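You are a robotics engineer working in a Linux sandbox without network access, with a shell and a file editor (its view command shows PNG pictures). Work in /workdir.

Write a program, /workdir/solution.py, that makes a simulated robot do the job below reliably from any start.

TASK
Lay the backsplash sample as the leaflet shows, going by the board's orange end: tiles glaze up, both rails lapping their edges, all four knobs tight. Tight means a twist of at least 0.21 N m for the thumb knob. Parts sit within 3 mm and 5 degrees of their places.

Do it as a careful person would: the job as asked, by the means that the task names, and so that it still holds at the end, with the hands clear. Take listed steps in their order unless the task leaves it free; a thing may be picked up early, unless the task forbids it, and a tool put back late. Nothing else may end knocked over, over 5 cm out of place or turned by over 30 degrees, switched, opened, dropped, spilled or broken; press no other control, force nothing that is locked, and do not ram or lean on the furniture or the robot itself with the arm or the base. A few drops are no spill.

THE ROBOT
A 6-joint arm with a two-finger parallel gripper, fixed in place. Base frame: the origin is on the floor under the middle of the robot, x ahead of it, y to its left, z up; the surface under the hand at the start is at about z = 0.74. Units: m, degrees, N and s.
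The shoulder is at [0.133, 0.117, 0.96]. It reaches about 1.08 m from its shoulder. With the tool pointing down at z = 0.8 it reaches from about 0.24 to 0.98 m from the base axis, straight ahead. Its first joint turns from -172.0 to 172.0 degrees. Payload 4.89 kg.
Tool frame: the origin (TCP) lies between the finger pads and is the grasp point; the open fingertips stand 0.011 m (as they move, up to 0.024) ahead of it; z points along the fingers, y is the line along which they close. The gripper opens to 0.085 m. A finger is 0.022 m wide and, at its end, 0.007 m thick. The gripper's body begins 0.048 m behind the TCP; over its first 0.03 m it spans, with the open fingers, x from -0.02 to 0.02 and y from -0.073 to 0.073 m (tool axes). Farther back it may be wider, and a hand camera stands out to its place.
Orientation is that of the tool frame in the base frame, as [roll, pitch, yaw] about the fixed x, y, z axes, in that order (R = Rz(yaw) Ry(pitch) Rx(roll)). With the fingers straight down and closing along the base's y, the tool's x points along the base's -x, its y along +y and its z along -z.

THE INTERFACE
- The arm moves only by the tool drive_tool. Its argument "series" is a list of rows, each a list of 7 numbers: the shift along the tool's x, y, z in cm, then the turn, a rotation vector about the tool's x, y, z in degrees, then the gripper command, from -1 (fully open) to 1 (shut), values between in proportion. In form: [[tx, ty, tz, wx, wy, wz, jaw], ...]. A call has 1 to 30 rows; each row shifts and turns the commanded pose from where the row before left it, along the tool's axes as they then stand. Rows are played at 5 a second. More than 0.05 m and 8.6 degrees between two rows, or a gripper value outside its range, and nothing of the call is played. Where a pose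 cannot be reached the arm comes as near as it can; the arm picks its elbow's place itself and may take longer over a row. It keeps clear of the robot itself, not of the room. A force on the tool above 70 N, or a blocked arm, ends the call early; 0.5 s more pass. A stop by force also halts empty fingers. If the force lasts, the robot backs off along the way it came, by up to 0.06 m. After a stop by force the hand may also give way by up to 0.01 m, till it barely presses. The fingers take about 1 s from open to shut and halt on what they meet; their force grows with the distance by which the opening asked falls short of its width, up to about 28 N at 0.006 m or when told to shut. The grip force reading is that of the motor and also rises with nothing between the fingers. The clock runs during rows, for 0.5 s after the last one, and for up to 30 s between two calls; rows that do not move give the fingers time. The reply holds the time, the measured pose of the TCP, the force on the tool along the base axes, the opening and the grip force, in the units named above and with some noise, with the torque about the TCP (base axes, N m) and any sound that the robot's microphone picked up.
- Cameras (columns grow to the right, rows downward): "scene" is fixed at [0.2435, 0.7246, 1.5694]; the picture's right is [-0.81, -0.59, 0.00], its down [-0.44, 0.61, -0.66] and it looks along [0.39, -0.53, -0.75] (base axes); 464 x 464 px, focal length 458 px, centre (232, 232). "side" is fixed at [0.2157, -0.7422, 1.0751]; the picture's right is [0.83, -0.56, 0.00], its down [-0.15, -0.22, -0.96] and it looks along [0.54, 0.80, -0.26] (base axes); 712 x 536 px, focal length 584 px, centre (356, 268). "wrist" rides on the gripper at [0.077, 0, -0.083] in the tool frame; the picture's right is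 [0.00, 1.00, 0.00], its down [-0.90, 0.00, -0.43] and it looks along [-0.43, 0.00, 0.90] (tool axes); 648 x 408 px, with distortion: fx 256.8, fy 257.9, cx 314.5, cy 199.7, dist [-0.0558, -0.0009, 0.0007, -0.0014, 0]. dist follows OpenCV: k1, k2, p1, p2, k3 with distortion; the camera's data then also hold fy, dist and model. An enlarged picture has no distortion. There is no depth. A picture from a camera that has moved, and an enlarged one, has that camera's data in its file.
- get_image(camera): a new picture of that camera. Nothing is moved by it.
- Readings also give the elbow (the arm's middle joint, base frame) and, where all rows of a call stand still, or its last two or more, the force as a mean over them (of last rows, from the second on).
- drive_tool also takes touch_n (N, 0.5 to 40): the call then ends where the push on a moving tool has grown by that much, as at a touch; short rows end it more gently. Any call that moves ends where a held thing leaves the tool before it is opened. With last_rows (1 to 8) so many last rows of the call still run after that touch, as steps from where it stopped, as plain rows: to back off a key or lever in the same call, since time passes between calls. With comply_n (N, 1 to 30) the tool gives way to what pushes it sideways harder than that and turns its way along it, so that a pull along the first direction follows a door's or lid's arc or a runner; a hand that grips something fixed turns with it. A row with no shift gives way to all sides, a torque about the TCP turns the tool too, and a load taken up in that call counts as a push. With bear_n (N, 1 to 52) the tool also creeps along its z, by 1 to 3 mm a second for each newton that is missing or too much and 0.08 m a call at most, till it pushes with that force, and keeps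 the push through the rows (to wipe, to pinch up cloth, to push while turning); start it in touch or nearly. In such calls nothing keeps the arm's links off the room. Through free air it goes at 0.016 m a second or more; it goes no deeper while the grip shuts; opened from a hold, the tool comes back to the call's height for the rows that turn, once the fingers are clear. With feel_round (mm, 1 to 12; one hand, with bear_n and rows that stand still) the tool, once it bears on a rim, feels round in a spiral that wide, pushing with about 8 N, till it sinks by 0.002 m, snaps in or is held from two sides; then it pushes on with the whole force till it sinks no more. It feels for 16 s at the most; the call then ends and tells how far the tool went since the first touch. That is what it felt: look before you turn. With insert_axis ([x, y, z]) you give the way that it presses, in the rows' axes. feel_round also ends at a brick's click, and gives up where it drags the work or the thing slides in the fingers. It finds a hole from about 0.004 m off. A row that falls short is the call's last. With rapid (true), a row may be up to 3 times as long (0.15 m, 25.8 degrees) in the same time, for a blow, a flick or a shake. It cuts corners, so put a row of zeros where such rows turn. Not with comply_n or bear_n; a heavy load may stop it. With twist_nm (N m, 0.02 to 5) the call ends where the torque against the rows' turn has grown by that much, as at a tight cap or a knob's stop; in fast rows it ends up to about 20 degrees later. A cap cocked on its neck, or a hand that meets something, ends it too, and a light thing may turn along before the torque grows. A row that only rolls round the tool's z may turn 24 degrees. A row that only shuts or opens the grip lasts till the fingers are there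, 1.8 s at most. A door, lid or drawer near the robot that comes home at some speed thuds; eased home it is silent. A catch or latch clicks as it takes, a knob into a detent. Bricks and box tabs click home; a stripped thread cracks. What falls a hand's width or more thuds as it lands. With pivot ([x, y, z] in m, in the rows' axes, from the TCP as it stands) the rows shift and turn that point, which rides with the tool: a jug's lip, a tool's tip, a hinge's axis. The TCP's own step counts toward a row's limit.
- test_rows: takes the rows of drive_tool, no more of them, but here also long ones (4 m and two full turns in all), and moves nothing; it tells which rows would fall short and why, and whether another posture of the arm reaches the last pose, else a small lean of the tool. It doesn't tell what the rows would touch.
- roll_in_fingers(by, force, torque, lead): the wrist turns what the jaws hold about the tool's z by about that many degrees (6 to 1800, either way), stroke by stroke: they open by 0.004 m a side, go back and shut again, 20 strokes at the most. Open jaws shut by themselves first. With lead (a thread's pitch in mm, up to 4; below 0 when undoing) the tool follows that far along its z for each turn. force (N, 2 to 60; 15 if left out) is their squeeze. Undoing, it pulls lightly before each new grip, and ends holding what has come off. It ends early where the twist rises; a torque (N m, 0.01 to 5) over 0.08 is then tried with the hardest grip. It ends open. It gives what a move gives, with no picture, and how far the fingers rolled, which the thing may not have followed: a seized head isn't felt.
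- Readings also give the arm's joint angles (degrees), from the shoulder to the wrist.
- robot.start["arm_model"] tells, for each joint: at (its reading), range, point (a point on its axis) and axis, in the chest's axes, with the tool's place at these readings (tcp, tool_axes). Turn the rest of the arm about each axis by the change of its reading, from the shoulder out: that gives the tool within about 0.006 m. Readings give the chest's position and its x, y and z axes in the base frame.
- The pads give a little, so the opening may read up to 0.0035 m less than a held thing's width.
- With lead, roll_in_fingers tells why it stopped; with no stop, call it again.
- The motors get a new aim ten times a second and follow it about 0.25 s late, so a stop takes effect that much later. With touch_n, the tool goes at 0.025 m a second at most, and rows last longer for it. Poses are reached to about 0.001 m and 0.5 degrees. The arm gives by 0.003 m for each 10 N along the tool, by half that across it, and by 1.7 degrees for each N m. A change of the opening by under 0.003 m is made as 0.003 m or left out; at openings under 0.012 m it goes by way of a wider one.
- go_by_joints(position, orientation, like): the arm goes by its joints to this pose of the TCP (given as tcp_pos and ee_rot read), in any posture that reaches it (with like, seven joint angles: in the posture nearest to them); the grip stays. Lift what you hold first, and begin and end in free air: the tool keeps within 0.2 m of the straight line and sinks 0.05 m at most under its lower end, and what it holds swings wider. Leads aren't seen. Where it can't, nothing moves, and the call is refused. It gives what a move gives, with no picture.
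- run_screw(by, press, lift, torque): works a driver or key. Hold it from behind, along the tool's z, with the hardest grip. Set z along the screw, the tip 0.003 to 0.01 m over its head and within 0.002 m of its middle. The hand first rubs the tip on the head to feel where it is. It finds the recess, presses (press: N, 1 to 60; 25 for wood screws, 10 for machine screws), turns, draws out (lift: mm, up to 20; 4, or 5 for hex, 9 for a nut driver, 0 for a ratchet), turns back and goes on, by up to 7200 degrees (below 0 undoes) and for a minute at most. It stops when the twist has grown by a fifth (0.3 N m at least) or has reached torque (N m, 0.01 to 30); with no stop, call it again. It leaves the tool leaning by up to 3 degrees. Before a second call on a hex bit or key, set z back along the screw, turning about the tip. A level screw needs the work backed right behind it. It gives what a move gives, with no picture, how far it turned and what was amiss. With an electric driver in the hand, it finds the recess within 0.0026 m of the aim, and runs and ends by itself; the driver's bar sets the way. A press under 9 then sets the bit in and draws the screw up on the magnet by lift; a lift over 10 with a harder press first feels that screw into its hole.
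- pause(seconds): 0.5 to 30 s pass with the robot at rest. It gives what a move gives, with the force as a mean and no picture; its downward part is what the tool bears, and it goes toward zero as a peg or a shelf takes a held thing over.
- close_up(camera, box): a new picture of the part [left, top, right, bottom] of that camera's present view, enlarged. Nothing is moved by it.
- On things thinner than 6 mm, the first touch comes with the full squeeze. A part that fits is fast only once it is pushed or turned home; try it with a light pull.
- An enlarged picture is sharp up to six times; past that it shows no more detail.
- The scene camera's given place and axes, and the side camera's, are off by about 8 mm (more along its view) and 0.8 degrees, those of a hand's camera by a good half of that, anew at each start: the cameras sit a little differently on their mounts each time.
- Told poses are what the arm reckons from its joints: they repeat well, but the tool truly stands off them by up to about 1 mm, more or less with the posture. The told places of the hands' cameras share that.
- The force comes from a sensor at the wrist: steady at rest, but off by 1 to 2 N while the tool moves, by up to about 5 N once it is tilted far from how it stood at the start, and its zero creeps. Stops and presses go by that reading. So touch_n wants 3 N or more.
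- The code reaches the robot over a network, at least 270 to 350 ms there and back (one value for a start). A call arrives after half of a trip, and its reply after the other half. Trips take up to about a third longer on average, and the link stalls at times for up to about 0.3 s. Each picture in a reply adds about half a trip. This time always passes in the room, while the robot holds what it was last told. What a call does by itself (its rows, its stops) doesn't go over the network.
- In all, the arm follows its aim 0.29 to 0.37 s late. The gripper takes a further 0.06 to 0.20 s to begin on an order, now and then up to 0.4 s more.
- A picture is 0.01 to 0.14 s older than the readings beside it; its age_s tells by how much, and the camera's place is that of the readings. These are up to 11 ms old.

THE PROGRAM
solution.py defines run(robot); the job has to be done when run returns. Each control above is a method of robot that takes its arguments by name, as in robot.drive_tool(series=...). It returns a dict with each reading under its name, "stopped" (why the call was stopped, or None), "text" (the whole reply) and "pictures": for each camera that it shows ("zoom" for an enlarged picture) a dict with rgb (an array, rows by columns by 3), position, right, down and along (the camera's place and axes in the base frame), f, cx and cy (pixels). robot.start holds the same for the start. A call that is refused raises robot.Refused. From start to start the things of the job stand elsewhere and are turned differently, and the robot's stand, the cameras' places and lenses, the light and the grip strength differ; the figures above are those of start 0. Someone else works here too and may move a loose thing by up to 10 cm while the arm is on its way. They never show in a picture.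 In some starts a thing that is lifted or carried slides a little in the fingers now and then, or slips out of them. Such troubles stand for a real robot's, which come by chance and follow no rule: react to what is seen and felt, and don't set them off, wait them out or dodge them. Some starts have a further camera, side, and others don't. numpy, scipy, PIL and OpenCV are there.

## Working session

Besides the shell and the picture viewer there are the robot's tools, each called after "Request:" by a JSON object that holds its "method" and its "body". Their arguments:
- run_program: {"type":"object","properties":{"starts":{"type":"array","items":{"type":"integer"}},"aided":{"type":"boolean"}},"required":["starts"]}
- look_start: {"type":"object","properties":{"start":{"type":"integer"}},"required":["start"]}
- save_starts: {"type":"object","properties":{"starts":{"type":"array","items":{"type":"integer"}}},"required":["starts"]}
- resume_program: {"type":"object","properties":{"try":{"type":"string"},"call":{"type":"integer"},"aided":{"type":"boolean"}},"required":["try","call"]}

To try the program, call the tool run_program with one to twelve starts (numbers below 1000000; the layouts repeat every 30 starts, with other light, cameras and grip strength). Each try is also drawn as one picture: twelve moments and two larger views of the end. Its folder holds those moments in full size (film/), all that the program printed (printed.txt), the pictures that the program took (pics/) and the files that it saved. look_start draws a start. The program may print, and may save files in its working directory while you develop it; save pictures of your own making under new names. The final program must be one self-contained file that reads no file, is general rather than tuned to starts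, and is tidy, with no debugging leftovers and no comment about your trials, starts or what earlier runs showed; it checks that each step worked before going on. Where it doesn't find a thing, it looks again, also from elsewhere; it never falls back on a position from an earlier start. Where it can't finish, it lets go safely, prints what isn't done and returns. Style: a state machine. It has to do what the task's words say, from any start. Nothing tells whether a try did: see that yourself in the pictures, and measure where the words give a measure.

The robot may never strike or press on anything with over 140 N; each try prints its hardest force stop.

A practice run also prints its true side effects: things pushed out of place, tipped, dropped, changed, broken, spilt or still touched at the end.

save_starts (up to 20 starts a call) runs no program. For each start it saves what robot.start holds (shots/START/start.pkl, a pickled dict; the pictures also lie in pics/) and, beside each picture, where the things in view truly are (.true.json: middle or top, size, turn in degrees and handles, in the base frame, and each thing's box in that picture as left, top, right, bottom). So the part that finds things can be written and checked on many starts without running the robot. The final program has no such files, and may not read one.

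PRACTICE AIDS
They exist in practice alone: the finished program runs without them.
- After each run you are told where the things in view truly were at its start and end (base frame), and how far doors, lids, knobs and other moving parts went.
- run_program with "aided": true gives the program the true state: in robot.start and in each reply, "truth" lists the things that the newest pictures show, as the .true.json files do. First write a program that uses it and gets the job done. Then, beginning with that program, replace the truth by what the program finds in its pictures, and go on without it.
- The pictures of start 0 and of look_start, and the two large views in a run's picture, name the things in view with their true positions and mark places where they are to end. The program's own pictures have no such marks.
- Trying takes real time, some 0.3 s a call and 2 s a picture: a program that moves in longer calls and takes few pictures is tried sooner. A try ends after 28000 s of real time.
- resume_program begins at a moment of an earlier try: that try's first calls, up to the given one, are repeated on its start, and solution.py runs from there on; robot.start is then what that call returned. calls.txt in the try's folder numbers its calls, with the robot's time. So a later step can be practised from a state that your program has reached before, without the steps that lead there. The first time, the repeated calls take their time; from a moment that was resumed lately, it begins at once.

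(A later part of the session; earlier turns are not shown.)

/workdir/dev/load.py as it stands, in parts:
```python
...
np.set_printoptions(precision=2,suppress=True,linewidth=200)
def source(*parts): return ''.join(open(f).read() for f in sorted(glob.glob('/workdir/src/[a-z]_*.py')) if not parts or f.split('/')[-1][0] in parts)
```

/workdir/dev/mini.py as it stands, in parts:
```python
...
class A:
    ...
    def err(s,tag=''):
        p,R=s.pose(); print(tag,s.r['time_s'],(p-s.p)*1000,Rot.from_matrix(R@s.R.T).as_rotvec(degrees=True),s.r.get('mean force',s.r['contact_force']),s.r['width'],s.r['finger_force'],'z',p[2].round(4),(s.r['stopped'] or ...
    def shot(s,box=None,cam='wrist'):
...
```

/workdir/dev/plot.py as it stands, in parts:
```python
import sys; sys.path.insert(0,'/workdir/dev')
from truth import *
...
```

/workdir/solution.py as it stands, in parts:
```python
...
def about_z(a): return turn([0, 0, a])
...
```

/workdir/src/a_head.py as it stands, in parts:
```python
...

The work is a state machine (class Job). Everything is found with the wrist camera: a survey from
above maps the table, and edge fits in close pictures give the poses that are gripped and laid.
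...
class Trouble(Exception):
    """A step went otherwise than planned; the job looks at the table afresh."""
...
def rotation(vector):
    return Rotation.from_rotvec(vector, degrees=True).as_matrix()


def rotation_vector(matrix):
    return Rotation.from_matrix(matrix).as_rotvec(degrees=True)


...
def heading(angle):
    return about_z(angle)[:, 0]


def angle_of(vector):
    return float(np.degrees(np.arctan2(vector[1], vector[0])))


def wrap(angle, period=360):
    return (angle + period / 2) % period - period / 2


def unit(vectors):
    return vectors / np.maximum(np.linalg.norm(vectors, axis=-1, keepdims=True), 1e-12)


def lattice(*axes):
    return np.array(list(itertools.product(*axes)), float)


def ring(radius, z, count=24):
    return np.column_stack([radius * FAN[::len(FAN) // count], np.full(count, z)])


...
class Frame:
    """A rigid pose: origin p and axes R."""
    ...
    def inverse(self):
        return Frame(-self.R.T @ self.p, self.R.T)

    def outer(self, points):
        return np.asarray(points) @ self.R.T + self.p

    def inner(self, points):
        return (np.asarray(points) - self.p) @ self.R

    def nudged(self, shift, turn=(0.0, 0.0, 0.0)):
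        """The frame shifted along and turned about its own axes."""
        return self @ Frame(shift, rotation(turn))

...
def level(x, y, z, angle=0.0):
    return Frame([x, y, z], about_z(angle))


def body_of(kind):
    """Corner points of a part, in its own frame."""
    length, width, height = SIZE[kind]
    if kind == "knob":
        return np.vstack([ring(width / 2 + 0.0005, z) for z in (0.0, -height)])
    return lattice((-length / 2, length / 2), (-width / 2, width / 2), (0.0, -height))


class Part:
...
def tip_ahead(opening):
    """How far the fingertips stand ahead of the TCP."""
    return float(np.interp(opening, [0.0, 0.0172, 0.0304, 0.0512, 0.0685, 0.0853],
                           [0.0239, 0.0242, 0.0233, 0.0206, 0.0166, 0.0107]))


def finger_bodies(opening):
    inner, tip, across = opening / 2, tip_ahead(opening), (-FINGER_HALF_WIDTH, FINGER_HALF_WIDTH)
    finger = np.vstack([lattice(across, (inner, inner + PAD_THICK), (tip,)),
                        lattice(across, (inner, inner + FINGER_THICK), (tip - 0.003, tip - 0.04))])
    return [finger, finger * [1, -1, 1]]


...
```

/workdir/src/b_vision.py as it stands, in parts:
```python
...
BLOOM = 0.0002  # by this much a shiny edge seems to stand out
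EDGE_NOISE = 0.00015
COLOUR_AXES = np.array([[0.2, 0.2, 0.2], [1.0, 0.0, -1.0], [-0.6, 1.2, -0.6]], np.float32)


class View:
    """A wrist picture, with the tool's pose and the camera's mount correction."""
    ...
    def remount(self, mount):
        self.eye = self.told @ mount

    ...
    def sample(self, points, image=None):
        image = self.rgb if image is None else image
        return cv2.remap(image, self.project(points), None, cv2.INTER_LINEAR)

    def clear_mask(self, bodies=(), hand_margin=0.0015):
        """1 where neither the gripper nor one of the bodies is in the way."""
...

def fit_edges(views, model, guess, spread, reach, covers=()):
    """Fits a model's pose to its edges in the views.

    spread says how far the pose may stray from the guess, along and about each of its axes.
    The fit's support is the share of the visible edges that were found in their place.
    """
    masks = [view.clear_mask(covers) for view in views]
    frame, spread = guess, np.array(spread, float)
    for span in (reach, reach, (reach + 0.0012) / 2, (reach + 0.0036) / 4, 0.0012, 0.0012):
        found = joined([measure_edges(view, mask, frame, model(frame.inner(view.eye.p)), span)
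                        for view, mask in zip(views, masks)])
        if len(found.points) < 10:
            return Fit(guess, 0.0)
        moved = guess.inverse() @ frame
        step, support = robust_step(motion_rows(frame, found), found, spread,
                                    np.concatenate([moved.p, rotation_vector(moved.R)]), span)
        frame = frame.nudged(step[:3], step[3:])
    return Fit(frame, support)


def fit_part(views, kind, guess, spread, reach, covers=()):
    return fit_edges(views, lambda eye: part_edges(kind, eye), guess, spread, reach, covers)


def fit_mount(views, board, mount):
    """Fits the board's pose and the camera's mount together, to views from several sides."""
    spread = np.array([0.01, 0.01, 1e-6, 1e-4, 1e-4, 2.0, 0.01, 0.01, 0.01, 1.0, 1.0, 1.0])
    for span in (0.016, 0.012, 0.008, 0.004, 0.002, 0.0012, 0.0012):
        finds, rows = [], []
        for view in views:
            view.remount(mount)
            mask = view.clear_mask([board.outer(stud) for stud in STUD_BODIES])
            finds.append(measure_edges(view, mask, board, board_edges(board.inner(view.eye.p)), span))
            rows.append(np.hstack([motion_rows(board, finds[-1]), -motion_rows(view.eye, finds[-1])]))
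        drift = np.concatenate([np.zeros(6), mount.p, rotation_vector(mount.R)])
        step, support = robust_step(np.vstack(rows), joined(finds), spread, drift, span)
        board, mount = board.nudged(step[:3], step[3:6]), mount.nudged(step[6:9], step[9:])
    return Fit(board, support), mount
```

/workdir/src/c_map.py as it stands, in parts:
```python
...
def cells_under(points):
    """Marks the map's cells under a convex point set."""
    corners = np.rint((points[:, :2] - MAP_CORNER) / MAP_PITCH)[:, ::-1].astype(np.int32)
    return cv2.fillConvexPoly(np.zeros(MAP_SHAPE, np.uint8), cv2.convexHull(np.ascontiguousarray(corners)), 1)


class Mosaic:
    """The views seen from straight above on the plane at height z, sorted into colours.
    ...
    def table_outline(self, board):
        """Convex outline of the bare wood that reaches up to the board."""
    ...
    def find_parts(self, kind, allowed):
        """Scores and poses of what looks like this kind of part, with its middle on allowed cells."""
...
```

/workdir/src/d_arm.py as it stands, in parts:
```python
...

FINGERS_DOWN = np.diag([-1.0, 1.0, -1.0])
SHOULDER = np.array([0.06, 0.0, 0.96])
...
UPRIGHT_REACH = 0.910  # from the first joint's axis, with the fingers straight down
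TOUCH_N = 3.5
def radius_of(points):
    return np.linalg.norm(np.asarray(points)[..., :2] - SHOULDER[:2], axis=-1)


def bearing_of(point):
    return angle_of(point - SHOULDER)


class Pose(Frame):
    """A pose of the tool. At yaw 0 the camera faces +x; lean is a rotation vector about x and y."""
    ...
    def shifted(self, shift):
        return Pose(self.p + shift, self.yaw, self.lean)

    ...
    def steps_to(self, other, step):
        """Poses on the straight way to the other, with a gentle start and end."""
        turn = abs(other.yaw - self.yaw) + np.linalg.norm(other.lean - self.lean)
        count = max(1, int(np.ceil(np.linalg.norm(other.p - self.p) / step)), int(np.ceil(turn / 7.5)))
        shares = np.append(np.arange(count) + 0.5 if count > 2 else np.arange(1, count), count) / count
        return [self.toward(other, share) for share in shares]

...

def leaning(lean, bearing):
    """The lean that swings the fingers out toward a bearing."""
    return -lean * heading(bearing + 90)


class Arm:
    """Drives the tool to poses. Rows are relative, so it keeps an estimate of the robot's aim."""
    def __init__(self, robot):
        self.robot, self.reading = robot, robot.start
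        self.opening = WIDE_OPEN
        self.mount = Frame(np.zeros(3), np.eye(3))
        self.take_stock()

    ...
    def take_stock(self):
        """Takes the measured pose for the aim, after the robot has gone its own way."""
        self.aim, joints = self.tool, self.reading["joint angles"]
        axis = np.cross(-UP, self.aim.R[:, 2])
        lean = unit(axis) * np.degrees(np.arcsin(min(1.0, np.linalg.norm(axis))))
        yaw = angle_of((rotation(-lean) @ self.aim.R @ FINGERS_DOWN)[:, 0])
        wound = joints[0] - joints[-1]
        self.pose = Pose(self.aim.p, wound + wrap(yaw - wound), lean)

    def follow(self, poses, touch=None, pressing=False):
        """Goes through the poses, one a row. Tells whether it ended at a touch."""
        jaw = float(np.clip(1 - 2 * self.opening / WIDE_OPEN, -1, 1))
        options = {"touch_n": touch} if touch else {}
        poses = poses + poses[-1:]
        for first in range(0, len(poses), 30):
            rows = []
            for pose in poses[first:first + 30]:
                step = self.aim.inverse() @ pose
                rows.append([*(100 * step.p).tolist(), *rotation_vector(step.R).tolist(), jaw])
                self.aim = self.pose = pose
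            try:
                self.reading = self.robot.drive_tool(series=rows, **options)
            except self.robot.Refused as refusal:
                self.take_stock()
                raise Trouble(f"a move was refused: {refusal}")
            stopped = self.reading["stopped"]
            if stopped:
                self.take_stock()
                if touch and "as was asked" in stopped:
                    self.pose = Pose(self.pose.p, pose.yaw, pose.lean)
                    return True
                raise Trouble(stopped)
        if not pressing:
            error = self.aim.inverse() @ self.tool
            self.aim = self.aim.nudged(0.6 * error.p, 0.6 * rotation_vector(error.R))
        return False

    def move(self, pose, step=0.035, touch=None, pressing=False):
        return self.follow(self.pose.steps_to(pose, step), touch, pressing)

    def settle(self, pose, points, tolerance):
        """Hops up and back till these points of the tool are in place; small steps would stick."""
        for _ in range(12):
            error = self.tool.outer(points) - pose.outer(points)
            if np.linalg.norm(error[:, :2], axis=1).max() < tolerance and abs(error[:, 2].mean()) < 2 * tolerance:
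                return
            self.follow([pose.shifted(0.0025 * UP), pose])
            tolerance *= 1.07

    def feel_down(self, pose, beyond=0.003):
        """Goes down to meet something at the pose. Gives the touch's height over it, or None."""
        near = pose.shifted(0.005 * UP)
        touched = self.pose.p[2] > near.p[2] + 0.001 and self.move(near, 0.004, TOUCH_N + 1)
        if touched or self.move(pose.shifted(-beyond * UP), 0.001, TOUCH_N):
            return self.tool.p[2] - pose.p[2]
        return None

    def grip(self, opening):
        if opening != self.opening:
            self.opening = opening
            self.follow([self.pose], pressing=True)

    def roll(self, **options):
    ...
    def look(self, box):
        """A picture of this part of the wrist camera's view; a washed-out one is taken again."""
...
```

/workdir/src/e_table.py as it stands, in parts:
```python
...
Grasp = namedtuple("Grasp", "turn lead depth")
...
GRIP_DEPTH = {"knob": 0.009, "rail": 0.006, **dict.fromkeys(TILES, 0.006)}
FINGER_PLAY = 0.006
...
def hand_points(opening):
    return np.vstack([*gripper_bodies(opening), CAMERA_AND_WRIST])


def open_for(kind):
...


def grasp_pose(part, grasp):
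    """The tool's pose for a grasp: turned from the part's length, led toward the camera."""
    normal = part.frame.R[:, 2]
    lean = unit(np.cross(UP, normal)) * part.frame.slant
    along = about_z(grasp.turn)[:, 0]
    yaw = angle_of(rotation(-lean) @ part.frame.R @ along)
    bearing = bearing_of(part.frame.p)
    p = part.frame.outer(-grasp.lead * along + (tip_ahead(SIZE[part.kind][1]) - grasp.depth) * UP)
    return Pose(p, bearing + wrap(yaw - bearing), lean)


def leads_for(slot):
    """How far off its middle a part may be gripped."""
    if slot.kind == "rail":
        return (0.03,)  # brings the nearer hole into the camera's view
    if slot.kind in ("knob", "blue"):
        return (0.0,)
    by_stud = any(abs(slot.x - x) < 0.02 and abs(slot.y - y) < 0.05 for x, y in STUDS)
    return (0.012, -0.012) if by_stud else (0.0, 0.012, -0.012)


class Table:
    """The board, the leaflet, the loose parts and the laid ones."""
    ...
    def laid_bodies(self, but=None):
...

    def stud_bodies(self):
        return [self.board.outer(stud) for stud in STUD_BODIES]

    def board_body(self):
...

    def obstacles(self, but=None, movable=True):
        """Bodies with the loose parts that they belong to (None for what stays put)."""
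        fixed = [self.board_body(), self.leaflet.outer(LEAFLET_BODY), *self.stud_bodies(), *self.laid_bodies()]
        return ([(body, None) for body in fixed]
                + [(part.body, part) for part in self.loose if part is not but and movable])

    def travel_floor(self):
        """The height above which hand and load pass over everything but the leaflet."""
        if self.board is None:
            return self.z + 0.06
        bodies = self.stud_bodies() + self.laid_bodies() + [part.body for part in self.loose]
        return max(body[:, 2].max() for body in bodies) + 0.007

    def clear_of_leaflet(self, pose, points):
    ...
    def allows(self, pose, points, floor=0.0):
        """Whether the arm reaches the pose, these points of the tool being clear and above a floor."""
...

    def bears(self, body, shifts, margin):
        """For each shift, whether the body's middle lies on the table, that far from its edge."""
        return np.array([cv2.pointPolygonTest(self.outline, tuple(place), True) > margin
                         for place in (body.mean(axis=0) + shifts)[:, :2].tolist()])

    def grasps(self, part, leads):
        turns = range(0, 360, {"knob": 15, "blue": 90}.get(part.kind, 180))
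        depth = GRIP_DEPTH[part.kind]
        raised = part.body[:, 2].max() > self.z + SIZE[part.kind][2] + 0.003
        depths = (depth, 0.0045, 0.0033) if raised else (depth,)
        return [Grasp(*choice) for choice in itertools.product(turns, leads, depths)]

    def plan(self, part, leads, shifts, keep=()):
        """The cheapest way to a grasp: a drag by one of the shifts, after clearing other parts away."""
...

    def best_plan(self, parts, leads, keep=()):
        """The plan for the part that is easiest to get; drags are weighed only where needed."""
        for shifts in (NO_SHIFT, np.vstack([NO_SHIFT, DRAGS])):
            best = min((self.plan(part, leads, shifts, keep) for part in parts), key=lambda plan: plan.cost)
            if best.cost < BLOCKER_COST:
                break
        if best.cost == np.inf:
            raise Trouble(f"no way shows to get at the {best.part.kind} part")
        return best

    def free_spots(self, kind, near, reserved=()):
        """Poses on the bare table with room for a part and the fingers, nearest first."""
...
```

```bash
cd /workdir && python - <<'E'
import re
p='src/d_arm.py'; s=open(p).read()
s=s.replace('''def leaning(lean, bearing):''','''def pose_of(frame, yaw_near):
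    """A frame of the tool as a pose, with the yaw that is nearest to the given one."""
    axis = np.cross(-UP, frame.R[:, 2])
    lean = unit(axis) * np.degrees(np.arcsin(min(1.0, np.linalg.norm(axis))))
    yaw = angle_of((rotation(-lean) @ frame.R @ FINGERS_DOWN)[:, 0])
    return Pose(frame.p, yaw_near + wrap(yaw - yaw_near), lean)


def leaning(lean, bearing):''')
a=s.index('        self.aim, joints = self.tool'); b=s.index('    def move(self')
s=s[:a]+'''        joints = self.reading["joint angles"]
        self.aim = self.pose = pose_of(self.tool, joints[0] - joints[-1])

    def drive(self, steps, touch=None):
        """Plays the steps, one a row. Tells whether they ended at a touch."""
        jaw = float(np.clip(1 - 2 * self.opening / WIDE_OPEN, -1, 1))
        rows = [[*(100 * step.p).tolist(), *rotation_vector(step.R).tolist(), jaw] for step in steps]
        for first in range(0, len(rows), 30):
            try:
                self.reading = self.robot.drive_tool(series=rows[first:first + 30],
                                                     **({"touch_n": touch} if touch else {}))
            except self.robot.Refused as refusal:
                self.take_stock()
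                raise Trouble(f"a move was refused: {refusal}")
            stopped = self.reading["stopped"]
            if stopped:
                self.take_stock()
                if "as was asked" not in stopped:
                    raise Trouble(stopped)
                return True
        return False

    def follow(self, poses, touch=None, pressing=False):
        """Goes through the poses. Tells whether it ended at a touch."""
        steps = [before.inverse() @ after for before, after in zip([self.aim, *poses], poses)]
        if self.drive([*steps, STILL], touch):
            self.pose = Pose(self.pose.p, poses[-1].yaw, poses[-1].lean)
            return True
        self.aim = self.pose = poses[-1]
        if not pressing:
            error = self.aim.inverse() @ self.tool
            self.aim = self.aim.nudged(0.6 * error.p, 0.6 * rotation_vector(error.R))
        return False

'''+s[b:]
s=s.replace('''        if opening != self.opening:
            self.opening = opening
            self.follow([self.pose], pressing=True)
''','''        if opening != self.opening:
            self.opening = opening
            self.drive([STILL, STILL])
''')
s=s.replace('self.mount = Frame(np.zeros(3), np.eye(3))','self.mount = STILL')
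s=s.replace('''FINGERS_DOWN = np.diag''','''STILL = Frame(np.zeros(3), np.eye(3))
FINGERS_DOWN = np.diag''',1)
a=s.index('    def settle(self'); b=s.index('    def feel_down')
s=s[:a]+'''    def is_at(self, pose, points, tolerance):
        error = self.tool.outer(points) - pose.outer(points)
        return np.linalg.norm(error[:, :2], axis=1).max() < tolerance and abs(error[:, 2].mean()) < 2 * tolerance

    def settle(self, pose, points, tolerance):
        """Hops up and back till these points of the tool are in place; small steps would stick."""
        for hop in range(12):
            if self.is_at(pose, points, tolerance * 1.07 ** hop):
                break
            self.follow([pose.shifted(0.0025 * UP), pose])

'''+s[b:]
open(p,'w').write(s)

p='src/e_table.py'; s=open(p).read()
a=s.index('    normal = part.frame.R[:, 2]'); b=s.index('def leads_for')
s=s[:a]+'''    ahead = tip_ahead(SIZE[part.kind][1]) - grasp.depth
    tool = part.frame.nudged(np.zeros(3), grasp.turn * UP) @ Frame([-grasp.lead, 0.0, ahead], FINGERS_DOWN)
    return pose_of(tool, bearing_of(tool.p))


'''+s[b:]
s=s.replace('return (0.03,)','return (0.04,)')
s=s.replace('''    def obstacles(self, but=None, movable=True):
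        """Bodies with the loose parts that they belong to (None for what stays put)."""
        fixed = [self.board_body(), self.leaflet.outer(LEAFLET_BODY), *self.stud_bodies(), *self.laid_bodies()]
        return ([(body, None) for body in fixed]
                + [(part.body, part) for part in self.loose if part is not but and movable])
''','''    def bodies(self, but=None):
        """The board, what is on it and the loose parts."""
        return [self.board_body(), *self.stud_bodies(), *self.laid_bodies(but),
                *[part.body for part in self.loose if part is not but]]

    def obstacles(self, but=None):
        """Bodies with the loose parts that they belong to (None for what stays put)."""
        fixed = [self.board_body(), self.leaflet.outer(LEAFLET_BODY), *self.stud_bodies(), *self.laid_bodies()]
        return [(body, None) for body in fixed] + [(part.body, part) for part in self.loose if part is not but]
''')
s=s.replace('''        bodies = self.stud_bodies() + self.laid_bodies() + [part.body for part in self.loose]
        return max(body[:, 2].max() for body in bodies) + 0.007
''','''        return max(body[:, 2].max() for body in self.bodies()) + 0.007
''')
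s=s.replace('''    def bears(self''','''    def lets_pass(self, points, shift, but):
        """Whether these points can make the shift without meeting any part but the given one."""
        for body in self.bodies(but):
            low = points[points[:, 2] < body[:, 2].max() + 0.002]
            if len(low) and gap(low, body, [shift], swept=True)[0] < 0.001:
                return False
        return True

    def bears(self''')
s=s.replace('''            best = min((self.plan''','''            best = min((self.plan''')
open(p,'w').write(s)
E
cat > src/f_hand.py <<'E'
# ---------------------------------------------------------------------------------------------
# The hand at work
# ---------------------------------------------------------------------------------------------

WHOLE_VIEW, CLOSE_VIEW = (0, 0, 648, 408), (108, 10, 540, 282)
LOAD_VIEWS = {"rail": (0, 0, 648, 408), "knob": (214, 160, 414, 320), **dict.fromkeys(TILES, (60, 20, 588, 380))}
LYING = (0.006, 0.006, 1e-5, 1e-3, 1e-3, 8.0)  # how far a fit may stray: level, or in all ways
ANYHOW = (0.006, 0.006, 0.006, 8.0, 8.0, 8.0)
CONVINCING = 0.7
PRESS = 0.002


class Hand:
    """Travels over the table, looks, grips, sets down and drags."""

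    def __init__(self, arm, table):
        self.arm, self.table = arm, table
        self.load = None  # the part that is held, in the tool's frame

    def points(self):
        points = hand_points(self.arm.width)
        if self.load is None:
            return points
        body = body_of(self.load.kind)
        return np.vstack([points, *[self.load.frame.outer(body * [share, 1, 1]) for share in (1, 0.7, 0.4)]])

    def over(self, pose, points=None):
        """The pose raised to the height for travel."""
        lowest = pose.outer(self.points() if points is None else points)[:, 2].min()
        return pose.shifted(max(0.0, self.table.travel_floor() - lowest) * UP)

    def rise(self):
        self.arm.move(self.over(self.arm.pose), 0.015)

    def travel(self, goal):
        """Goes to the place over the goal, drawing back and up where the leaflet is in the way."""
        start, end = self.over(self.arm.pose), self.over(goal)
        points, floor = self.points(), self.table.travel_floor() - 0.003
        step = 0.035 if self.load is None else 0.025
        routes = []
        for back, up in itertools.product((0.0, 0.04, 0.08, 0.14, 0.22, 0.3), (0.0, 0.03, 0.08)):
            bends = [pose.shifted(up * UP - back * heading(bearing_of(pose.p))) for pose in (start, end)]
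            stops = [start, *(bends if back or up else []), end]
            route = [pose for here, there in zip(stops, stops[1:]) for pose in here.steps_to(there, step)]
            routes.append((sum(not self.table.allows(pose, points, floor) for pose in route), route))
            if not routes[-1][0]:
                break
        lift = self.arm.pose.steps_to(start, 0.015) if start.p[2] > self.arm.pose.p[2] + 0.001 else []
        self.arm.follow(lift + min(routes, key=lambda route: route[0])[1])

    def descend(self, pose, points, tolerance):
        """Comes down to the pose through what should be free air, and settles there."""
        if self.arm.move(pose, 0.005, TOUCH_N + 1.5):
            raise Trouble("something is in the way under the hand")
        self.arm.settle(pose, points, tolerance)

    def look_at(self, point, turn=0.0, distance=0.105):
        """A close picture of a point, leaning the tool as far as reach and leaflet ask for."""
        self.arm.grip(WIDE_OPEN)
        bearing, points = bearing_of(point), hand_points(WIDE_OPEN)
        for farther, lean, swing in itertools.product((0.0, 0.05, 0.1), range(0, 41, 8), (0, 25, -25, 50, -50)):
            pose = Pose(point, bearing + turn, leaning(lean, bearing + swing))
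            pose = pose.shifted(-(distance + farther) * pose.R[:, 2])
            if self.table.allows(pose, points, self.table.travel_floor()):
                self.travel(pose)
                return self.arm.look(CLOSE_VIEW)
        raise Trouble("a place is out of the hand camera's reach")

    def pick(self, part, grasp):
        arm, width = self.arm, SIZE[part.kind][1]
        self.travel(grasp_pose(part, grasp))
        arm.grip(open_for(part.kind))
        spread = LYING if part.frame.slant < 1 else (0.002, 0.002, 0.001, 1.0, 1.0, 1.0)
        view = arm.look(LOAD_VIEWS["rail" if part.kind == "rail" else "blue"])
        fit = fit_part([view], part.kind, part.frame, spread, 0.003, self.table.bodies(part)[1:])
        if fit.support < 0.5:
            raise Trouble(f"the {part.kind} part is no longer in its place")
        part.frame = fit.frame
        pose = grasp_pose(part, grasp)
        self.descend(pose.shifted((grasp.depth + 0.002) * UP), np.vstack(finger_bodies(arm.opening)), 0.0005)
        if arm.move(pose, 0.002, TOUCH_N):
            raise Trouble(f"the fingers land on something at the {part.kind} part")
        arm.grip(0.0)
        if not -0.0036 < arm.width - width < 0.0022:
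            raise Trouble(f"the {part.kind} part isn't in the fingers as it should be")
        centred = Frame([-grasp.lead, 0.0, arm.tool.inner(part.frame.p)[2]], FINGERS_DOWN @ about_z(-grasp.turn))
        self.load = Part(part.kind, centred)
        self.table.loose.remove(part)

    def holds(self):
        return self.load is not None and self.arm.opening == 0 and self.arm.width > 0.008

    def see_load(self):
        """Measures how the load sits in the fingers. Gives the picture."""
        kind, view = self.load.kind, self.arm.look(LOAD_VIEWS[self.load.kind])
        guess = view.tool @ self.load.frame
        spread = (0.004, 0.0015, 1e-5, 1e-3, 1e-3, 1e-3 if kind == "knob" else 1.0)
        fit = fit_part([view], kind, guess, spread, 0.003)
        if not self.holds() or fit.support < CONVINCING:
            raise Trouble(f"the {kind} part has slid in the fingers")
        self.load.frame = view.tool.inverse() @ fit.frame
        return view

    def pose_for(self, place):
        """The tool's pose that puts the load on the place, turned so that the fingers have room."""
        kind, points = self.load.kind, self.points()
        turns = range(0, 360, {"knob": 15, "blue": 90, "rail": 360}.get(kind, 180))
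        poses = [pose_of(place.nudged(np.zeros(3), turn * UP) @ self.load.frame.inverse(), bearing_of(place.p))
                 for turn in turns]
        for pose in sorted(poses, key=lambda pose: abs(pose.yaw - bearing_of(place.p))):
            room = min(gap(pose.outer(finger), stud)[0] for finger in finger_bodies(open_for(kind))
                       for stud in self.table.stud_bodies())
            if room > 0.001 and all(self.table.allows(stop, points) for stop in (pose, self.over(pose))):
                return pose
        return None

    def release(self):
        self.arm.grip(self.arm.width + FINGER_PLAY)
        self.load = None

    def park(self, reserved=()):
        """Sets the load down on the nearest free spot of the table."""
        kind = self.load.kind
        for spot in self.table.free_spots(kind, self.arm.pose.p, reserved):
            pose = self.pose_for(spot)
            if pose is not None:
                self.travel(pose)
                self.arm.feel_down(pose)
                self.release()
                self.table.loose.append(Part(kind, spot))
                return self.rise()
        raise Trouble("the table has no free spot")

    def fingertip_pose(self, part, spots, shift):
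        """A pose with the shut fingertips on one of the part's spots, free to make the shift."""
        points, bearing = hand_points(0.0), bearing_of(part.frame.p)
        along = wrap(part.frame.angle - bearing, 180)
        stances = [(0, 0, roll) for roll in (along, 0, 90, -90)] + list(itertools.product(
            (12, 20, 28, 35, 42, 48), (0, 20, -20, 40, -40), (0, -160, 150)))
        for spot, (lean, swing, roll) in itertools.product(spots, stances):
            pose = Pose(np.zeros(3), bearing + swing + roll, leaning(lean, bearing + swing))
            hand = pose.outer(points)
            pose = pose.shifted(part.frame.outer(spot) - hand[hand[:, 2] < hand[:, 2].min() + 0.0005].mean(axis=0))
            stops = (pose, pose.shifted(shift), self.over(pose, points), self.over(pose.shifted(shift), points))
            if (all(self.table.allows(stop, points) for stop in stops)
                    and self.table.lets_pass(pose.outer(points), shift, part)):
                return pose
        raise Trouble(f"the fingertips can't get at the {part.kind} part")

    def touch(self, part, spots, shift=np.zeros(3)):
        """Touches a part with shut fingers. Gives how much higher than expected it is."""
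        pose = self.fingertip_pose(part, spots, shift)
        self.rise()
        self.arm.grip(0.0)
        self.travel(pose)
        height = self.arm.feel_down(pose)
        if height is None:
            raise Trouble(f"the {part.kind} part isn't felt in its place")
        return height

    def drag(self, part, shift):
        """Slides a part along with the fingertips pressed on its top."""
        middle = np.array([0.0, RAIL_HOLES[0][1] if part.kind == "rail" else 0.0, 0.0])
        ahead = unit(shift) @ part.frame.R * np.array([*SIZE[part.kind][:2], 0.0])
        if abs(self.touch(part, [middle + share * ahead for share in (0.1, 0.0, 0.3)], shift)) > 0.007:
            raise Trouble(f"the {part.kind} part doesn't lie as it seemed to")
        pressed = self.arm.pose.shifted(-PRESS * UP)
        self.arm.follow([pressed, pressed, *pressed.steps_to(pressed.shifted(shift), 0.005)], pressing=True)
        part.frame = Frame(part.frame.p + shift, part.frame.R)
        self.rise()


E
cat > src/g_job.py <<'E'
# ---------------------------------------------------------------------------------------------
# The job
# ---------------------------------------------------------------------------------------------

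# Radius, height, lean and bearing of the tool for each picture of a survey.
SURVEY_STOPS = ([(0.56, 1.13, 0, bearing) for bearing in (-28, 6, 40)]
                + [(0.76, 1.10, 18, bearing) for bearing in (50, 28, 6, -16, -38)])
# Place along the board, turn and distance for each close picture of it.
BOARD_STOPS = [(-0.11, 0, 0.15), (0.11, 0, 0.15), (0.03, 90, 0.15), (0.0, 0, 0.09), (-0.03, -90, 0.15)]
SEATED_HEIGHT, SEATED_SHIFT = 0.0013, 0.0022
KNOB_TORQUE, KNOB_PITCH_MM = 0.3, 1.25
MOST_TROUBLES, MOST_TRIES = 12, 40


class Job:
    """The state machine: each state is a method that returns the next state."""

    def __init__(self, robot):
        self.arm, self.table = Arm(robot), Table()
        self.hand = Hand(self.arm, self.table)
        self.views, self.surveys, self.misled = [], 0, []
        self.calibrated = self.mapped = self.reviewed = False
        self.slot, self.plan, self.reserved, self.inspected = SLOTS[0], None, [], None
        self.knob_heights, self.tight = {}, set()
        self.troubles, self.tries, self.reseats = Counter(), Counter(), 0

    def run(self):
        state = self.survey
        while state is not None:
            try:
                state = state()
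            except Trouble as trouble:
                print(f"{state.__name__}: {trouble}")
                self.troubles[self.slot] += 1
                self.mapped = False
                state = self.recover if self.troubles[self.slot] <= MOST_TROUBLES else self.give_up

    # ----- finding things

    def survey(self):
        """Photographs the whole table from above, from other places each time."""
        self.hand.rise()
        self.arm.grip(WIDE_OPEN)
        if self.table.leaflet is None:
            self.arm.move(self.arm.pose.shifted((SURVEY_STOPS[0][1] - self.arm.pose.p[2]) * UP))
        self.views, aside = [], (0, 7, -7)[self.surveys % 3]
        self.surveys += 1
        for radius, height, lean, bearing in SURVEY_STOPS:
            place = SHOULDER + radius * heading(bearing + aside) + (height - SHOULDER[2]) * UP
            self.hand.travel(Pose(place, bearing + aside, leaning(lean, bearing + aside)))
            self.views.append(self.arm.look(WHOLE_VIEW))
        return self.find_board

    def find_board(self):
        table = self.table
        if table.leaflet is None:
            self.find_leaflet()
        if table.board is not None and self.fit_board(self.views, 0.004, 0.5):
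            return self.map_parts if self.calibrated else self.calibrate
        floor = table.z + BOARD_THICK
        found = Mosaic(self.views, floor).find_board()
        if found is None:
            raise Trouble("the board doesn't show")
        table.board = level(*found[0], floor, found[1])
        return self.measure_board if self.calibrated else self.calibrate

    def find_leaflet(self):
        found = Mosaic(self.views, self.table.z).find_leaflet()
        if found is None:
            raise Trouble("the leaflet doesn't show")
        self.table.leaflet = level(*found[0], self.table.z, found[1])

    def board_views(self, stops):
        return [self.hand.look_at(self.table.board.outer([along, 0.0, 0.0]), turn, distance)
                for along, turn, distance in stops]

    def fit_board(self, views, reach, support):
        """Corrects the board's pose from the views. Tells whether the board is there."""
        table = self.table
        covers = table.bodies()[1:]
        if self.hand.load is not None:
            covers.append(views[0].tool.outer(self.hand.load.body))
        fit = fit_edges(views, board_edges, table.board, (reach / 3, reach / 3, 1e-5, 1e-3, 1e-3, 100 * reach),
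                        reach, covers)
        if fit.support > support:
            table.board = fit.frame
        return fit.support > support

    def calibrate(self):
        """Measures the camera's mount on the board's ribs, and the board's height by touch."""
        table, views = self.table, self.board_views(BOARD_STOPS)
        fit, mount = fit_mount(views, table.board, self.arm.mount)
        if fit.support < CONVINCING:
            table.board = None
            raise Trouble("the board's ribs don't fit the pictures")
        table.board = fit.frame
        pocket = Part("blue", table.board.nudged([SLOTS[1].x, SLOTS[1].y, 0.0]))
        pose = Pose(pocket.frame.p + tip_ahead(0.0) * UP, bearing_of(pocket.frame.p))
        self.arm.grip(0.0)
        self.hand.travel(pose)
        height = self.arm.feel_down(pose, 0.01)
        if height is None or abs(height) > 0.008:
            raise Trouble("the board isn't felt where it shows")
        table.z += height
        fit, self.arm.mount = fit_mount(views, table.board.nudged(height * UP), mount)
        table.board, self.calibrated = fit.frame, True
        for view in self.views:
            view.remount(self.arm.mount)
        self.find_leaflet()
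        return self.map_parts

    def measure_board(self):
        views = self.board_views(BOARD_STOPS[:2])
        if not (self.fit_board(views, 0.016, 0.3) and self.fit_board(views, 0.004, 0.6)):
            raise Trouble("the board's ribs don't fit the pictures")
        return self.map_parts

    def map_parts(self):
        """Finds the loose parts in the survey: on the table or, failing that, on the board."""
        table, wanted = self.table, Counter(slot.kind for slot in self.table.open_slots)
        table.loose, board = [], cells_under(table.board_body())
        for rise in (0.0, BOARD_THICK + 0.003, BOARD_THICK + 0.014):
            mosaic = Mosaic(self.views, table.z + 0.011 + rise, [table.leaflet.outer(LEAFLET_BODY)])
            if not rise:
                table.outline = mosaic.table_outline(table.board)
            allowed = (cv2.dilate(board, np.ones((21, 21))) if rise
                       else cv2.erode(cells_under(table.outline), np.ones((9, 9))) > board)
            finds = [(score - 0.1 * sum(np.linalg.norm(frame.p[:2] - spot) < 0.015 for spot in self.misled),
                      Part(kind, level(*frame.p[:2], table.z + rise + SIZE[kind][2], frame.angle)))
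                     for kind in wanted for score, frame in mosaic.find_parts(kind, allowed > 0)]
            for score, part in sorted(finds, key=lambda find: -find[0]):
                if wanted[part.kind] and score > 0.42 and not table.knows(part):
                    table.loose.append(part)
                    wanted[part.kind] -= 1
            wanted = +wanted
            if not wanted:
                break
        self.mapped, self.inspected = True, None
        return self.choose

    # ----- getting hold of a part

    def choose(self):
        """Takes up the leaflet's next step, and first clears away what is in the way of it."""
        table = self.table
        if not self.mapped:
            return self.survey
        due = [slot for slot in SLOTS if slot not in table.laid or slot.kind == "knob" and slot not in self.tight]
        if not self.reviewed and table.laid and (not due or due[0].kind == "rail"):
            return self.review
        if not due:
            return self.finish
        self.slot = due[0]
        self.tries[self.slot] += 1
        if self.tries[self.slot] > MOST_TRIES:
            return self.give_up
        if max(radius_of(table.board.outer([x, y, 0.0])) for x, y in STUDS) > UPRIGHT_REACH:
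            return self.pull_board
        if self.slot in table.laid:
            return self.check_knob
        parts = [part for part in table.loose if part.kind == self.slot.kind]
        if not parts:
            raise Trouble(f"no {self.slot.kind} part shows")
        self.plan, keep, self.reserved = table.best_plan(parts, leads_for(self.slot)), [], []
        while self.plan.blockers:
            body, shift = self.plan.part.body, self.plan.shift
            keep.append(self.plan.part)
            self.reserved.append(body if shift is None else np.vstack([body, body + shift]))
            self.plan = table.best_plan(self.plan.blockers[:1], (0.0,), keep)
        if self.plan.part is not self.inspected:
            return self.inspect
        self.inspected = None
        return self.pick if self.plan.shift is None else self.drag

    def pull_board(self):
        """Draws one end of the board nearer, by its near stud, till the far stud is within reach."""
        table, arm = self.table, self.arm
        x, y = max(STUDS, key=lambda stud: radius_of(table.board.outer([*stud, 0.0])))
        far, near = [table.board.outer([x, side * y, STUD_HEIGHT - 0.009]) for side in (1, -1)]
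        shift = (radius_of(far) - UPRIGHT_REACH + 0.004) * heading(bearing_of(far) + 180)
        pose = Pose(near + tip_ahead(0.01) * UP, angle_of(-shift))
        self.hand.travel(pose)
        arm.grip(0.02)
        self.hand.descend(pose, np.zeros((1, 3)), 0.001)
        arm.grip(0.0)
        if arm.width < STUD_RADIUS:
            raise Trouble("the stud isn't in the fingers")
        arm.move(pose.shifted(shift), 0.003, pressing=True)
        arm.grip(0.02)
        self.mapped = False
        return self.survey

    def inspect(self):
        """Measures the planned part, and its neighbours, from close by."""
        table, part = self.table, self.plan.part
        ends = (-0.12, 0.12) if part.kind == "rail" else (0.0,)
        views = [self.hand.look_at(part.frame.outer([end, 0.0, 0.0])) for end in ends]
        fit = best_fit(views, part, LYING, table.bodies(part)[1:])
        if fit.support < CONVINCING or not table.lies_flat(part):
            views += [self.hand.look_at(part.frame.p, turn) for turn in (-70, 70)]
            fit = best_fit(views, part, ANYHOW, table.bodies(part)[1:])
        if fit.support < CONVINCING or not has_colour(views, part.kind, fit.frame):
            self.misled.append(part.frame.p[:2])
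            raise Trouble(f"the {part.kind} part isn't where it was seen")
        part.frame, self.inspected = fit.frame, part
        for slot in table.open_slots:
            if slot.kind == part.kind and np.linalg.norm(table.seat(slot).p - part.frame.p) < 0.008:
                self.slot = slot
                table.loose.remove(part)
                return self.check_knob if slot.kind == "knob" else self.check
        for other in table.loose:
            if other is not part and table.lies_flat(other) and gap(part.body, other.body)[0] < 0.04:
                fit = fit_part(views, other.kind, other.frame, LYING, 0.006, table.bodies(other)[1:])
                other.frame = fit.frame if fit.support > CONVINCING else other.frame
        return self.choose

    def drag(self):
        self.hand.drag(self.plan.part, self.plan.shift)
        return self.choose

    def pick(self):
        self.hand.pick(self.plan.part, self.plan.grasp)
        return self.park if self.reserved else self.align

    def park(self):
        self.hand.park(self.reserved)
        return self.choose

    # ----- laying it

    def seat_pose(self):
        pose = self.hand.pose_for(self.table.seat(self.slot))
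        if pose is None:
            raise Trouble(f"the {self.slot.kind} part can't be laid with this grip")
        return pose

    def grip_depth(self):
        return tip_ahead(self.arm.width) - self.hand.load.frame.p[2]

    def align(self):
        """Brings the load just over its seat, measuring it and the board on the way down."""
        hand, kind = self.hand, self.slot.kind
        hand.travel(self.seat_pose())
        for visit in range(4):
            view = hand.see_load()
            if not visit and not self.fit_board([self.arm.look(WHOLE_VIEW) if kind == "knob" else view], 0.003, 0.4):
                raise Trouble("the board is no longer in its place")
            gate = {"rail": STUD_HEIGHT + 0.0015, "knob": STUD_HEIGHT - SIZE["rail"][2] + 0.0015}.get(
                kind, max(self.grip_depth() + 0.0008, RIB_HEIGHT + 0.0015))
            pose = self.seat_pose().shifted(gate * UP)
            marks = hand.load.frame.outer(body_of(kind) * ([0.75, 0, 1] if kind == "rail" else 1))
            if visit and self.arm.is_at(pose, marks, 0.00055):
                break
            hand.descend(pose, marks, 0.0003)
        return self.lower

    def lower(self):
        """Lets the load down as far as the fingers can go, and lets go of it."""
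        arm, kind, pose = self.arm, self.slot.kind, self.seat_pose()
        if kind == "knob":
            return self.thread
        fingers = [pose.outer(finger) for finger in finger_bodies(open_for(kind))]
        hemmed = any(gap(finger, body)[0] < 0.001 for finger in fingers for body in self.table.laid_bodies())
        if kind == "rail" or not hemmed:
            rest = self.grip_depth() + SIZE["blue"][2] - SIZE[kind][2] if hemmed else 0.0
            height = arm.feel_down(pose.shifted(rest * UP))
            if height is not None and height > 0.006:
                raise Trouble(f"the {kind} part doesn't go down")
            arm.move(arm.pose.shifted(0.001 * UP))
        self.hand.release()
        self.reseats = 0
        return self.check

    def check(self):
        """Sees and feels whether the part lies in its seat; one that rests on a rib is slid home."""
        table, slot, seat = self.table, self.slot, self.table.seat(self.slot)
        if slot in table.laid:
            table.laid.remove(slot)
        spots = [(x, RAIL_HOLES[0][1], 0.0) for x in (-0.09, 0.09)] if slot.kind == "rail" else [np.zeros(3)]
        views = [self.hand.look_at(seat.outer(spot), 0, 0.07) for spot in spots]
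        fit = fit_part(views, slot.kind, seat, LYING, 0.005, table.bodies()[1:])
        if fit.support < 0.5:
            raise Trouble(f"the {slot.kind} part doesn't show in its seat")
        part, off = Part(slot.kind, fit.frame), (seat.p - fit.frame.p) * [1, 1, 0]
        height = max(self.hand.touch(part, [spot]) for spot in spots)
        if height < SEATED_HEIGHT and abs(off @ seat.R).max() < SEATED_SHIFT:
            table.laid.append(slot)
            return self.choose
        self.reseats += 1
        if slot.kind == "rail" or self.reseats > 4:
            raise Trouble(f"the {slot.kind} part doesn't go into its seat")
        self.hand.drag(part, off + 0.002 * unit(off))
        return self.check

    def thread(self):
        """Feels the held knob onto its stud and starts it."""
        arm, gate, seat = self.arm, self.arm.pose, self.seat_pose()
        stud_top = STUD_HEIGHT - SIZE["rail"][2]
        for offset in [np.zeros(3), *ring(0.0008, 0.0, 6)]:
            if offset.any():
                arm.move(gate.shifted(offset))
                arm.settle(gate.shifted(offset), np.zeros((1, 3)), 0.0003)
            height = arm.feel_down(seat.shifted(offset + (stud_top - 0.003) * UP))
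            if height is not None and height < 0.0012:
                self.hand.load = None
                self.table.laid.append(self.slot)
                return self.turn_knob
        raise Trouble("the knob doesn't go onto its stud")

    def turn_knob(self):
        reply = self.arm.roll(by=1800, force=15, torque=KNOB_TORQUE, lead=KNOB_PITCH_MM)
        if "torque asked" in (reply["stopped"] or ""):
            self.tight.add(self.slot)
        self.arm.move(Pose(self.arm.pose.p + 0.014 * UP, self.arm.pose.yaw))
        return self.check_knob

    def check_knob(self):
        """Sees the knob on its stud and feels how far down it is; till it is tight, grips it anew."""
        table, slot, seat = self.table, self.slot, self.table.seat(self.slot)
        if slot in table.laid:
            table.laid.remove(slot)
        tight, height = slot in self.tight, self.hand.touch(Part("knob", seat), [np.zeros(3)])
        self.tight.discard(slot)
        knob = Part("knob", seat.nudged(height * UP))
        self.hand.rise()
        self.arm.grip(0.044)
        fit = fit_part([self.arm.look(CLOSE_VIEW)], "knob", knob.frame, LYING, 0.003)
        if fit.support < 0.5 or np.linalg.norm(fit.frame.p - knob.frame.p) > 0.003:
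            raise Trouble("the knob doesn't show on its stud")
        table.laid.append(slot)
        if tight and height < SEATED_HEIGHT:
            self.tight.add(slot)
            return self.choose
        self.tries[slot] += 1
        if self.tries[slot] > MOST_TRIES:
            return self.give_up
        grasp = Grasp(bearing_of(seat.p) - seat.angle, 0.0, GRIP_DEPTH["knob"])
        self.hand.descend(grasp_pose(Part("knob", fit.frame), grasp), np.zeros((1, 3)), 0.0004)
        return self.turn_knob

    def review(self):
        """Looks over all that is laid: before the rails cover the tiles, and at the end."""
        table, views = self.table, self.board_views(BOARD_STOPS[:2])
        if not self.fit_board(views, 0.004, 0.5):
            raise Trouble("the board is no longer in its place")
        for slot in table.laid:
            seat = table.seat(slot)
            fit = fit_part(views, slot.kind, seat, LYING, 0.003, table.bodies(slot)[1:])
            if fit.support < 0.4 or abs(seat.inner(fit.frame.p)).max() > SEATED_SHIFT:
                print(f"review: the {slot.kind} part is in doubt")
        self.reviewed = True
        return self.choose

    # ----- troubles and the end

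    def recover(self):
        """Frees the hand, so that the table can be surveyed afresh."""
        if self.hand.holds():
            self.hand.park()
        self.hand.load = None
        if self.arm.opening == 0 and self.arm.width > 0.003:
            self.arm.grip(self.arm.width + FINGER_PLAY)
        return self.survey

    def withdraw(self):
        self.hand.rise()
        self.arm.grip(WIDE_OPEN)
        bearing = bearing_of(self.arm.pose.p)
        self.hand.travel(Pose(SHOULDER + 0.5 * heading(bearing) + 0.05 * UP, bearing))

    def finish(self):
        self.withdraw()
        print("The sample is laid.")

    def give_up(self):
        try:
            if self.hand.holds():
                self.arm.feel_down(self.arm.pose, self.arm.pose.p[2] - self.table.z)
                self.hand.release()
            self.withdraw()
        except Trouble as trouble:
            print(f"give_up: {trouble}")
        left = Counter(slot.kind for slot in SLOTS
                       if slot not in (self.tight if slot.kind == "knob" else self.table.laid))
        print("Not done:", ", ".join(f"{count} {kind}" for kind, count in left.items()) or "the last check")


def run(robot):
    Job(robot).run()
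E
python - <<'E'
p='/workdir/src/e_table.py'; s=open(p).read()
s=s.replace('''    def travel_floor(self):''','''    def lies_flat(self, part):
        return part.body[:, 2].max() < self.z + SIZE[part.kind][2] + 0.002

    def knows(self, part):
        """Whether a find is just another sight of a part that is known."""
        known = self.loose + [Part(slot.kind, self.seat(slot)) for slot in self.laid if slot.kind == part.kind]
        return any(gap(part.frame.p[None], other.body)[0] < 0 for other in known)

    def travel_floor(self):''')
s=s.replace('''        raised = part.body[:, 2].max() > self.z + SIZE[part.kind][2] + 0.003
        depths = (depth, 0.0045, 0.0033) if raised else (depth,)
''','''        depths = (depth,) if self.lies_flat(part) else (depth, 0.0045, 0.0033)
''')
open(p,'w').write(s)
p='/workdir/src/f_hand.py'; s=open(p).read()
s=s.replace('''LYING = (0.006, 0.006, 1e-5, 1e-3, 1e-3, 8.0)  # how far a fit may stray: level, or in all ways
ANYHOW = (0.006, 0.006, 0.006, 8.0, 8.0, 8.0)
CONVINCING = 0.7
''','')
open(p,'w').write(s)
p='/workdir/src/b_vision.py'; s=open(p).read()
s=s.replace('''EDGE_NOISE = 0.00015
''','''EDGE_NOISE = 0.00015
LYING = (0.006, 0.006, 1e-5, 1e-3, 1e-3, 8.0)  # how far a fit may stray: on the level, or in all ways
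ANYHOW = (0.006, 0.006, 0.006, 8.0, 8.0, 8.0)
CONVINCING = 0.7
''')
s=s.replace('''def fit_mount(''','''def best_fit(views, part, spread, covers):
    """The best of the fits that start from several turns of a roughly known part."""
    turns = {"knob": (0,), "rail": (0, 180), "blue": (0, 15, -15)}.get(part.kind, (0, 5, -5))
    fits = [fit_part(views, part.kind, part.frame.nudged(np.zeros(3), turn * UP), spread, reach, covers)
            for turn in turns for reach in (0.005, 0.011)]
    return max([fit_part(views, part.kind, fit.frame, spread, 0.003, covers) for fit in fits],
               key=lambda fit: fit.support)


def has_colour(views, kind, frame):
    """Whether a tile's top has the colour of its kind; highlights may whiten much of it."""
    if kind not in ("blue", "green", "white"):
        return True
    face = frame.outer(lattice(*[np.linspace(-0.45, 0.45, 12) * size for size in SIZE[kind][:2]], (0.0,)))[None]
    red, green, blue = np.vstack([view.sample(face)[view.sample(face, view.clear_mask()) > 0.99] for view in views]).T
    shares = {"blue": np.mean(blue > 1.25 * red), "green": np.mean((green > 1.12 * red) & (green > 1.08 * blue))}
    return shares[kind] > 0.1 if kind in shares else max(shares.values()) < 0.1


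def fit_mount(''')
open(p,'w').write(s)
E
cat > dev/hook.py <<'E'


# ======================= DEV HOOK =======================
import pickle, time as _time, traceback, os
_LOG=open('log.txt','w'); _J=[None]; _N=[0]; _KEEP=[]
def _log(*a):
    t=_J[0].arm.reading['time_s'] if _J[0] else 0
    print('%7.1f'%t,*a,file=_LOG,flush=True)
def _r(v,n=1): return np.round(np.asarray(v,float),n).tolist()
def _wrap(owner,name,after):
    f=getattr(owner,name) if not isinstance(owner,dict) else owner[name]
    def g(*a,**k):
        r=f(*a,**k); after(r,*a,**k); return r
    g.__name__=name
    if isinstance(owner,dict): owner[name]=g
    else: setattr(owner,name,g)
_depth=[0]
def _fit(r,views,kind,guess,spread,reach,covers=()):
    if _depth[0]: return
    d=guess.inverse()@r.frame
    _log('    fit',kind,'v',[v.n for v in views],'sup %.2f'%r.support,'d',_r(d.p*1000,2),_r(rotation_vector(d.R),2),'at',_r(r.frame.p,4),'%.1f'%r.frame.angle)
_wrap(globals(),'fit_part',_fit)
_bf=best_fit
def best_fit(views,part,spread,covers):
    _depth[0]+=1; r=_bf(views,part,spread,covers); _depth[0]-=1; _fit(r,views,'best '+part.kind,part.frame,spread,0); return r
def _fe(r,views,model,guess,spread,reach,covers=()):
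    if model is board_edges: _fit(r,views,'board',guess,spread,reach)
_wrap(globals(),'fit_edges',_fe)
_wrap(globals(),'fit_mount',lambda r,*a:_log('    mount sup %.2f'%r[0].support,_r(r[0].frame.p,4),'%.2f'%r[0].frame.angle,_r(r[1].p*1000),_r(rotation_vector(r[1].R),2)))
def _look(v,arm,box):
    v.n=_N[0]; _N[0]+=1
    if SAVE_VIEWS:
        os.makedirs('views',exist_ok=True)
        J=_J[0]; T=J.table; fr=lambda f: None if f is None else (f.p,f.R)
        pickle.dump(dict(jpg=cv2.imencode('.png',v.rgb.astype('u1'))[1],told=fr(v.told),focal=v.focal,centre=v.centre,tool=fr(v.tool),opening=v.opening,mount=fr(arm.mount),
            board=fr(T.board),leaflet=fr(T.leaflet),z=T.z,outline=T.outline,laid=[SLOTS.index(s) for s in T.laid],loose=[(p.kind,fr(p.frame)) for p in T.loose],slot=SLOTS.index(J.slot),
            load=None if J.hand.load is None else (J.hand.load.kind,fr(J.hand.load.frame)),state=_S[0]),open('views/%03d.pkl'%v.n,'wb'))
_wrap(Arm,'look',_look)
_wrap(Arm,'feel_down',lambda r,arm,pose,*a:_log('    feel',None if r is None else round(r*1000,2),'xy',_r((arm.tool.p-pose.p)[:2]*1000),'F',arm.reading['contact_force'],'T',arm.reading['wrist_torque']))
def _st(r,arm,pose,points,tol):
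    e=arm.tool.outer(points)-pose.outer(points); _log('    settle',_r(e.mean(0)*1000,2),'max %.2f'%(np.linalg.norm(e[:,:2],axis=1).max()*1000))
_wrap(Arm,'settle',_st)
_wrap(Arm,'roll',lambda r,*a,**k:_log('    roll',r.get('fingers rolled'),r['tcp_pos'],r['ee_rot'],r['stopped']))
_wrap(Hand,'pick',lambda r,h,p,g:_log('    picked',p.kind,g,'w',h.arm.width,_r(h.load.frame.p*1000)))
_wrap(Hand,'fingertip_pose',lambda r,h,p,s,sh:_log('    tip pose',_r(r.p,3),'yaw %.0f'%r.yaw,'lean',_r(r.lean,0),'shift',_r(sh*1000)) if np.any(sh) else None)
_wrap(Table,'best_plan',lambda r,*a:_log('    plan',r.part.kind,_r(r.part.frame.p,3),'%.3f'%r.cost,tuple(r.grasp),None if r.shift is None else _r(r.shift*1000,0),[b.kind for b in r.blockers]))
def _mp(r,J): _log('    loose',[(p.kind,_r(p.frame.p,3),round(p.frame.angle)) for p in J.table.loose],'leaflet',_r(J.table.leaflet.p,3),round(J.table.leaflet.angle),'z',round(J.table.z,4))
_wrap(Job,'map_parts',_mp)
_S=['']
def _state(name):
    f=getattr(Job,name)
    def g(self):
        _S[0]=name; _log(name,SLOTS.index(self.slot),self.slot.kind,'call',_C[0]); t=_time.process_time()
        try:
            r=f(self)
            if STOP_AT and STOP_AT(self): print('dev stop'); return None
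            return r
        except Trouble as e:
            _log('TROUBLE',name,e); raise
        finally:
            t=_time.process_time()-t
            if t>3: _log('    cpu %.1f'%t)
    g.__name__=name; setattr(Job,name,g)
for _n in [n for n,f in vars(Job).items() if callable(f) and n in STATES]: _state(_n)
_C=[0]
class _Robot:
    def __init__(s,r): s._r=r; s.start=r.start; s.Refused=r.Refused
    def __getattr__(s,n):
        f=getattr(s._r,n)
        def g(**k):
            _C[0]+=1; r=f(**k)
            if r.get('stopped') and 'as was asked' not in r['stopped']: _log('    STOP',r['stopped'],r.get('contact_force'),r.get('tcp_pos'))
            if r.get('sound') or 'thud' in r['text'] or 'crack' in r['text']: _log('    SOUND',[l for l in r['text'].split('\n') if 'sound' in l or 'thud' in l or 'crack' in l])
            return r
        return g
def run(robot):
    _J[0]=J=Job(_Robot(robot))
    try: J.run()
    except Exception:
        _log(traceback.format_exc()); print(traceback.format_exc()[-600:])
    _log('END laid',len(J.table.laid),'tight',len(J.tight),'board',_r(J.table.board.p,4) if J.table.board is not None else None)
E
cat > dev/build.py <<'E'
import sys,re,glob
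sys.path.insert(0,'/workdir/dev')
src=''.join(open(f).read() for f in sorted(glob.glob('/workdir/src/[a-z]_*.py')))
if len(sys.argv)>1:
    job=src[src.index('class Job'):]
    states=sorted(set(re.findall(r'(?:return|else|state =) self\.(\w+)\b(?![.(\[])',job))&set(re.findall(r'def (\w+)\(self\)',job)))
    stop=sys.argv[2] if len(sys.argv)>2 else 'None'
    src+=f'\nSTATES={states}\nSAVE_VIEWS=True\nSTOP_AT={stop}\n'+open('/workdir/dev/hook.py').read()
    if len(sys.argv)>3: src+=open(sys.argv[3]).read()
    print(states)
compile(src,'solution.py','exec'); open('/workdir/solution.py','w').write(src); print(len(src.splitlines()),'lines')
E
python dev/build.py dev "lambda J: len(J.table.laid)>=4 or sum(J.troubles.values())>=3"; python -m pyflakes solution.py 2>/dev/null | head; tail -c 200 src/e_table.py | cat -A | tail -4
```

```text
['align', 'calibrate', 'check', 'check_knob', 'choose', 'drag', 'find_board', 'finish', 'give_up', 'inspect', 'lower', 'map_parts', 'measure_board', 'park', 'pick', 'pull_board', 'recover', 'review', 'survey', 'thread', 'turn_knob']
1604 lines
            spots += [level(x, y, self.z + SIZE[kind][2], angle) for x, y, _ in free]$
        return sorted(spots, key=lambda spot: np.linalg.norm(spot.p[:2] - near[:2]))$
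$
$
```

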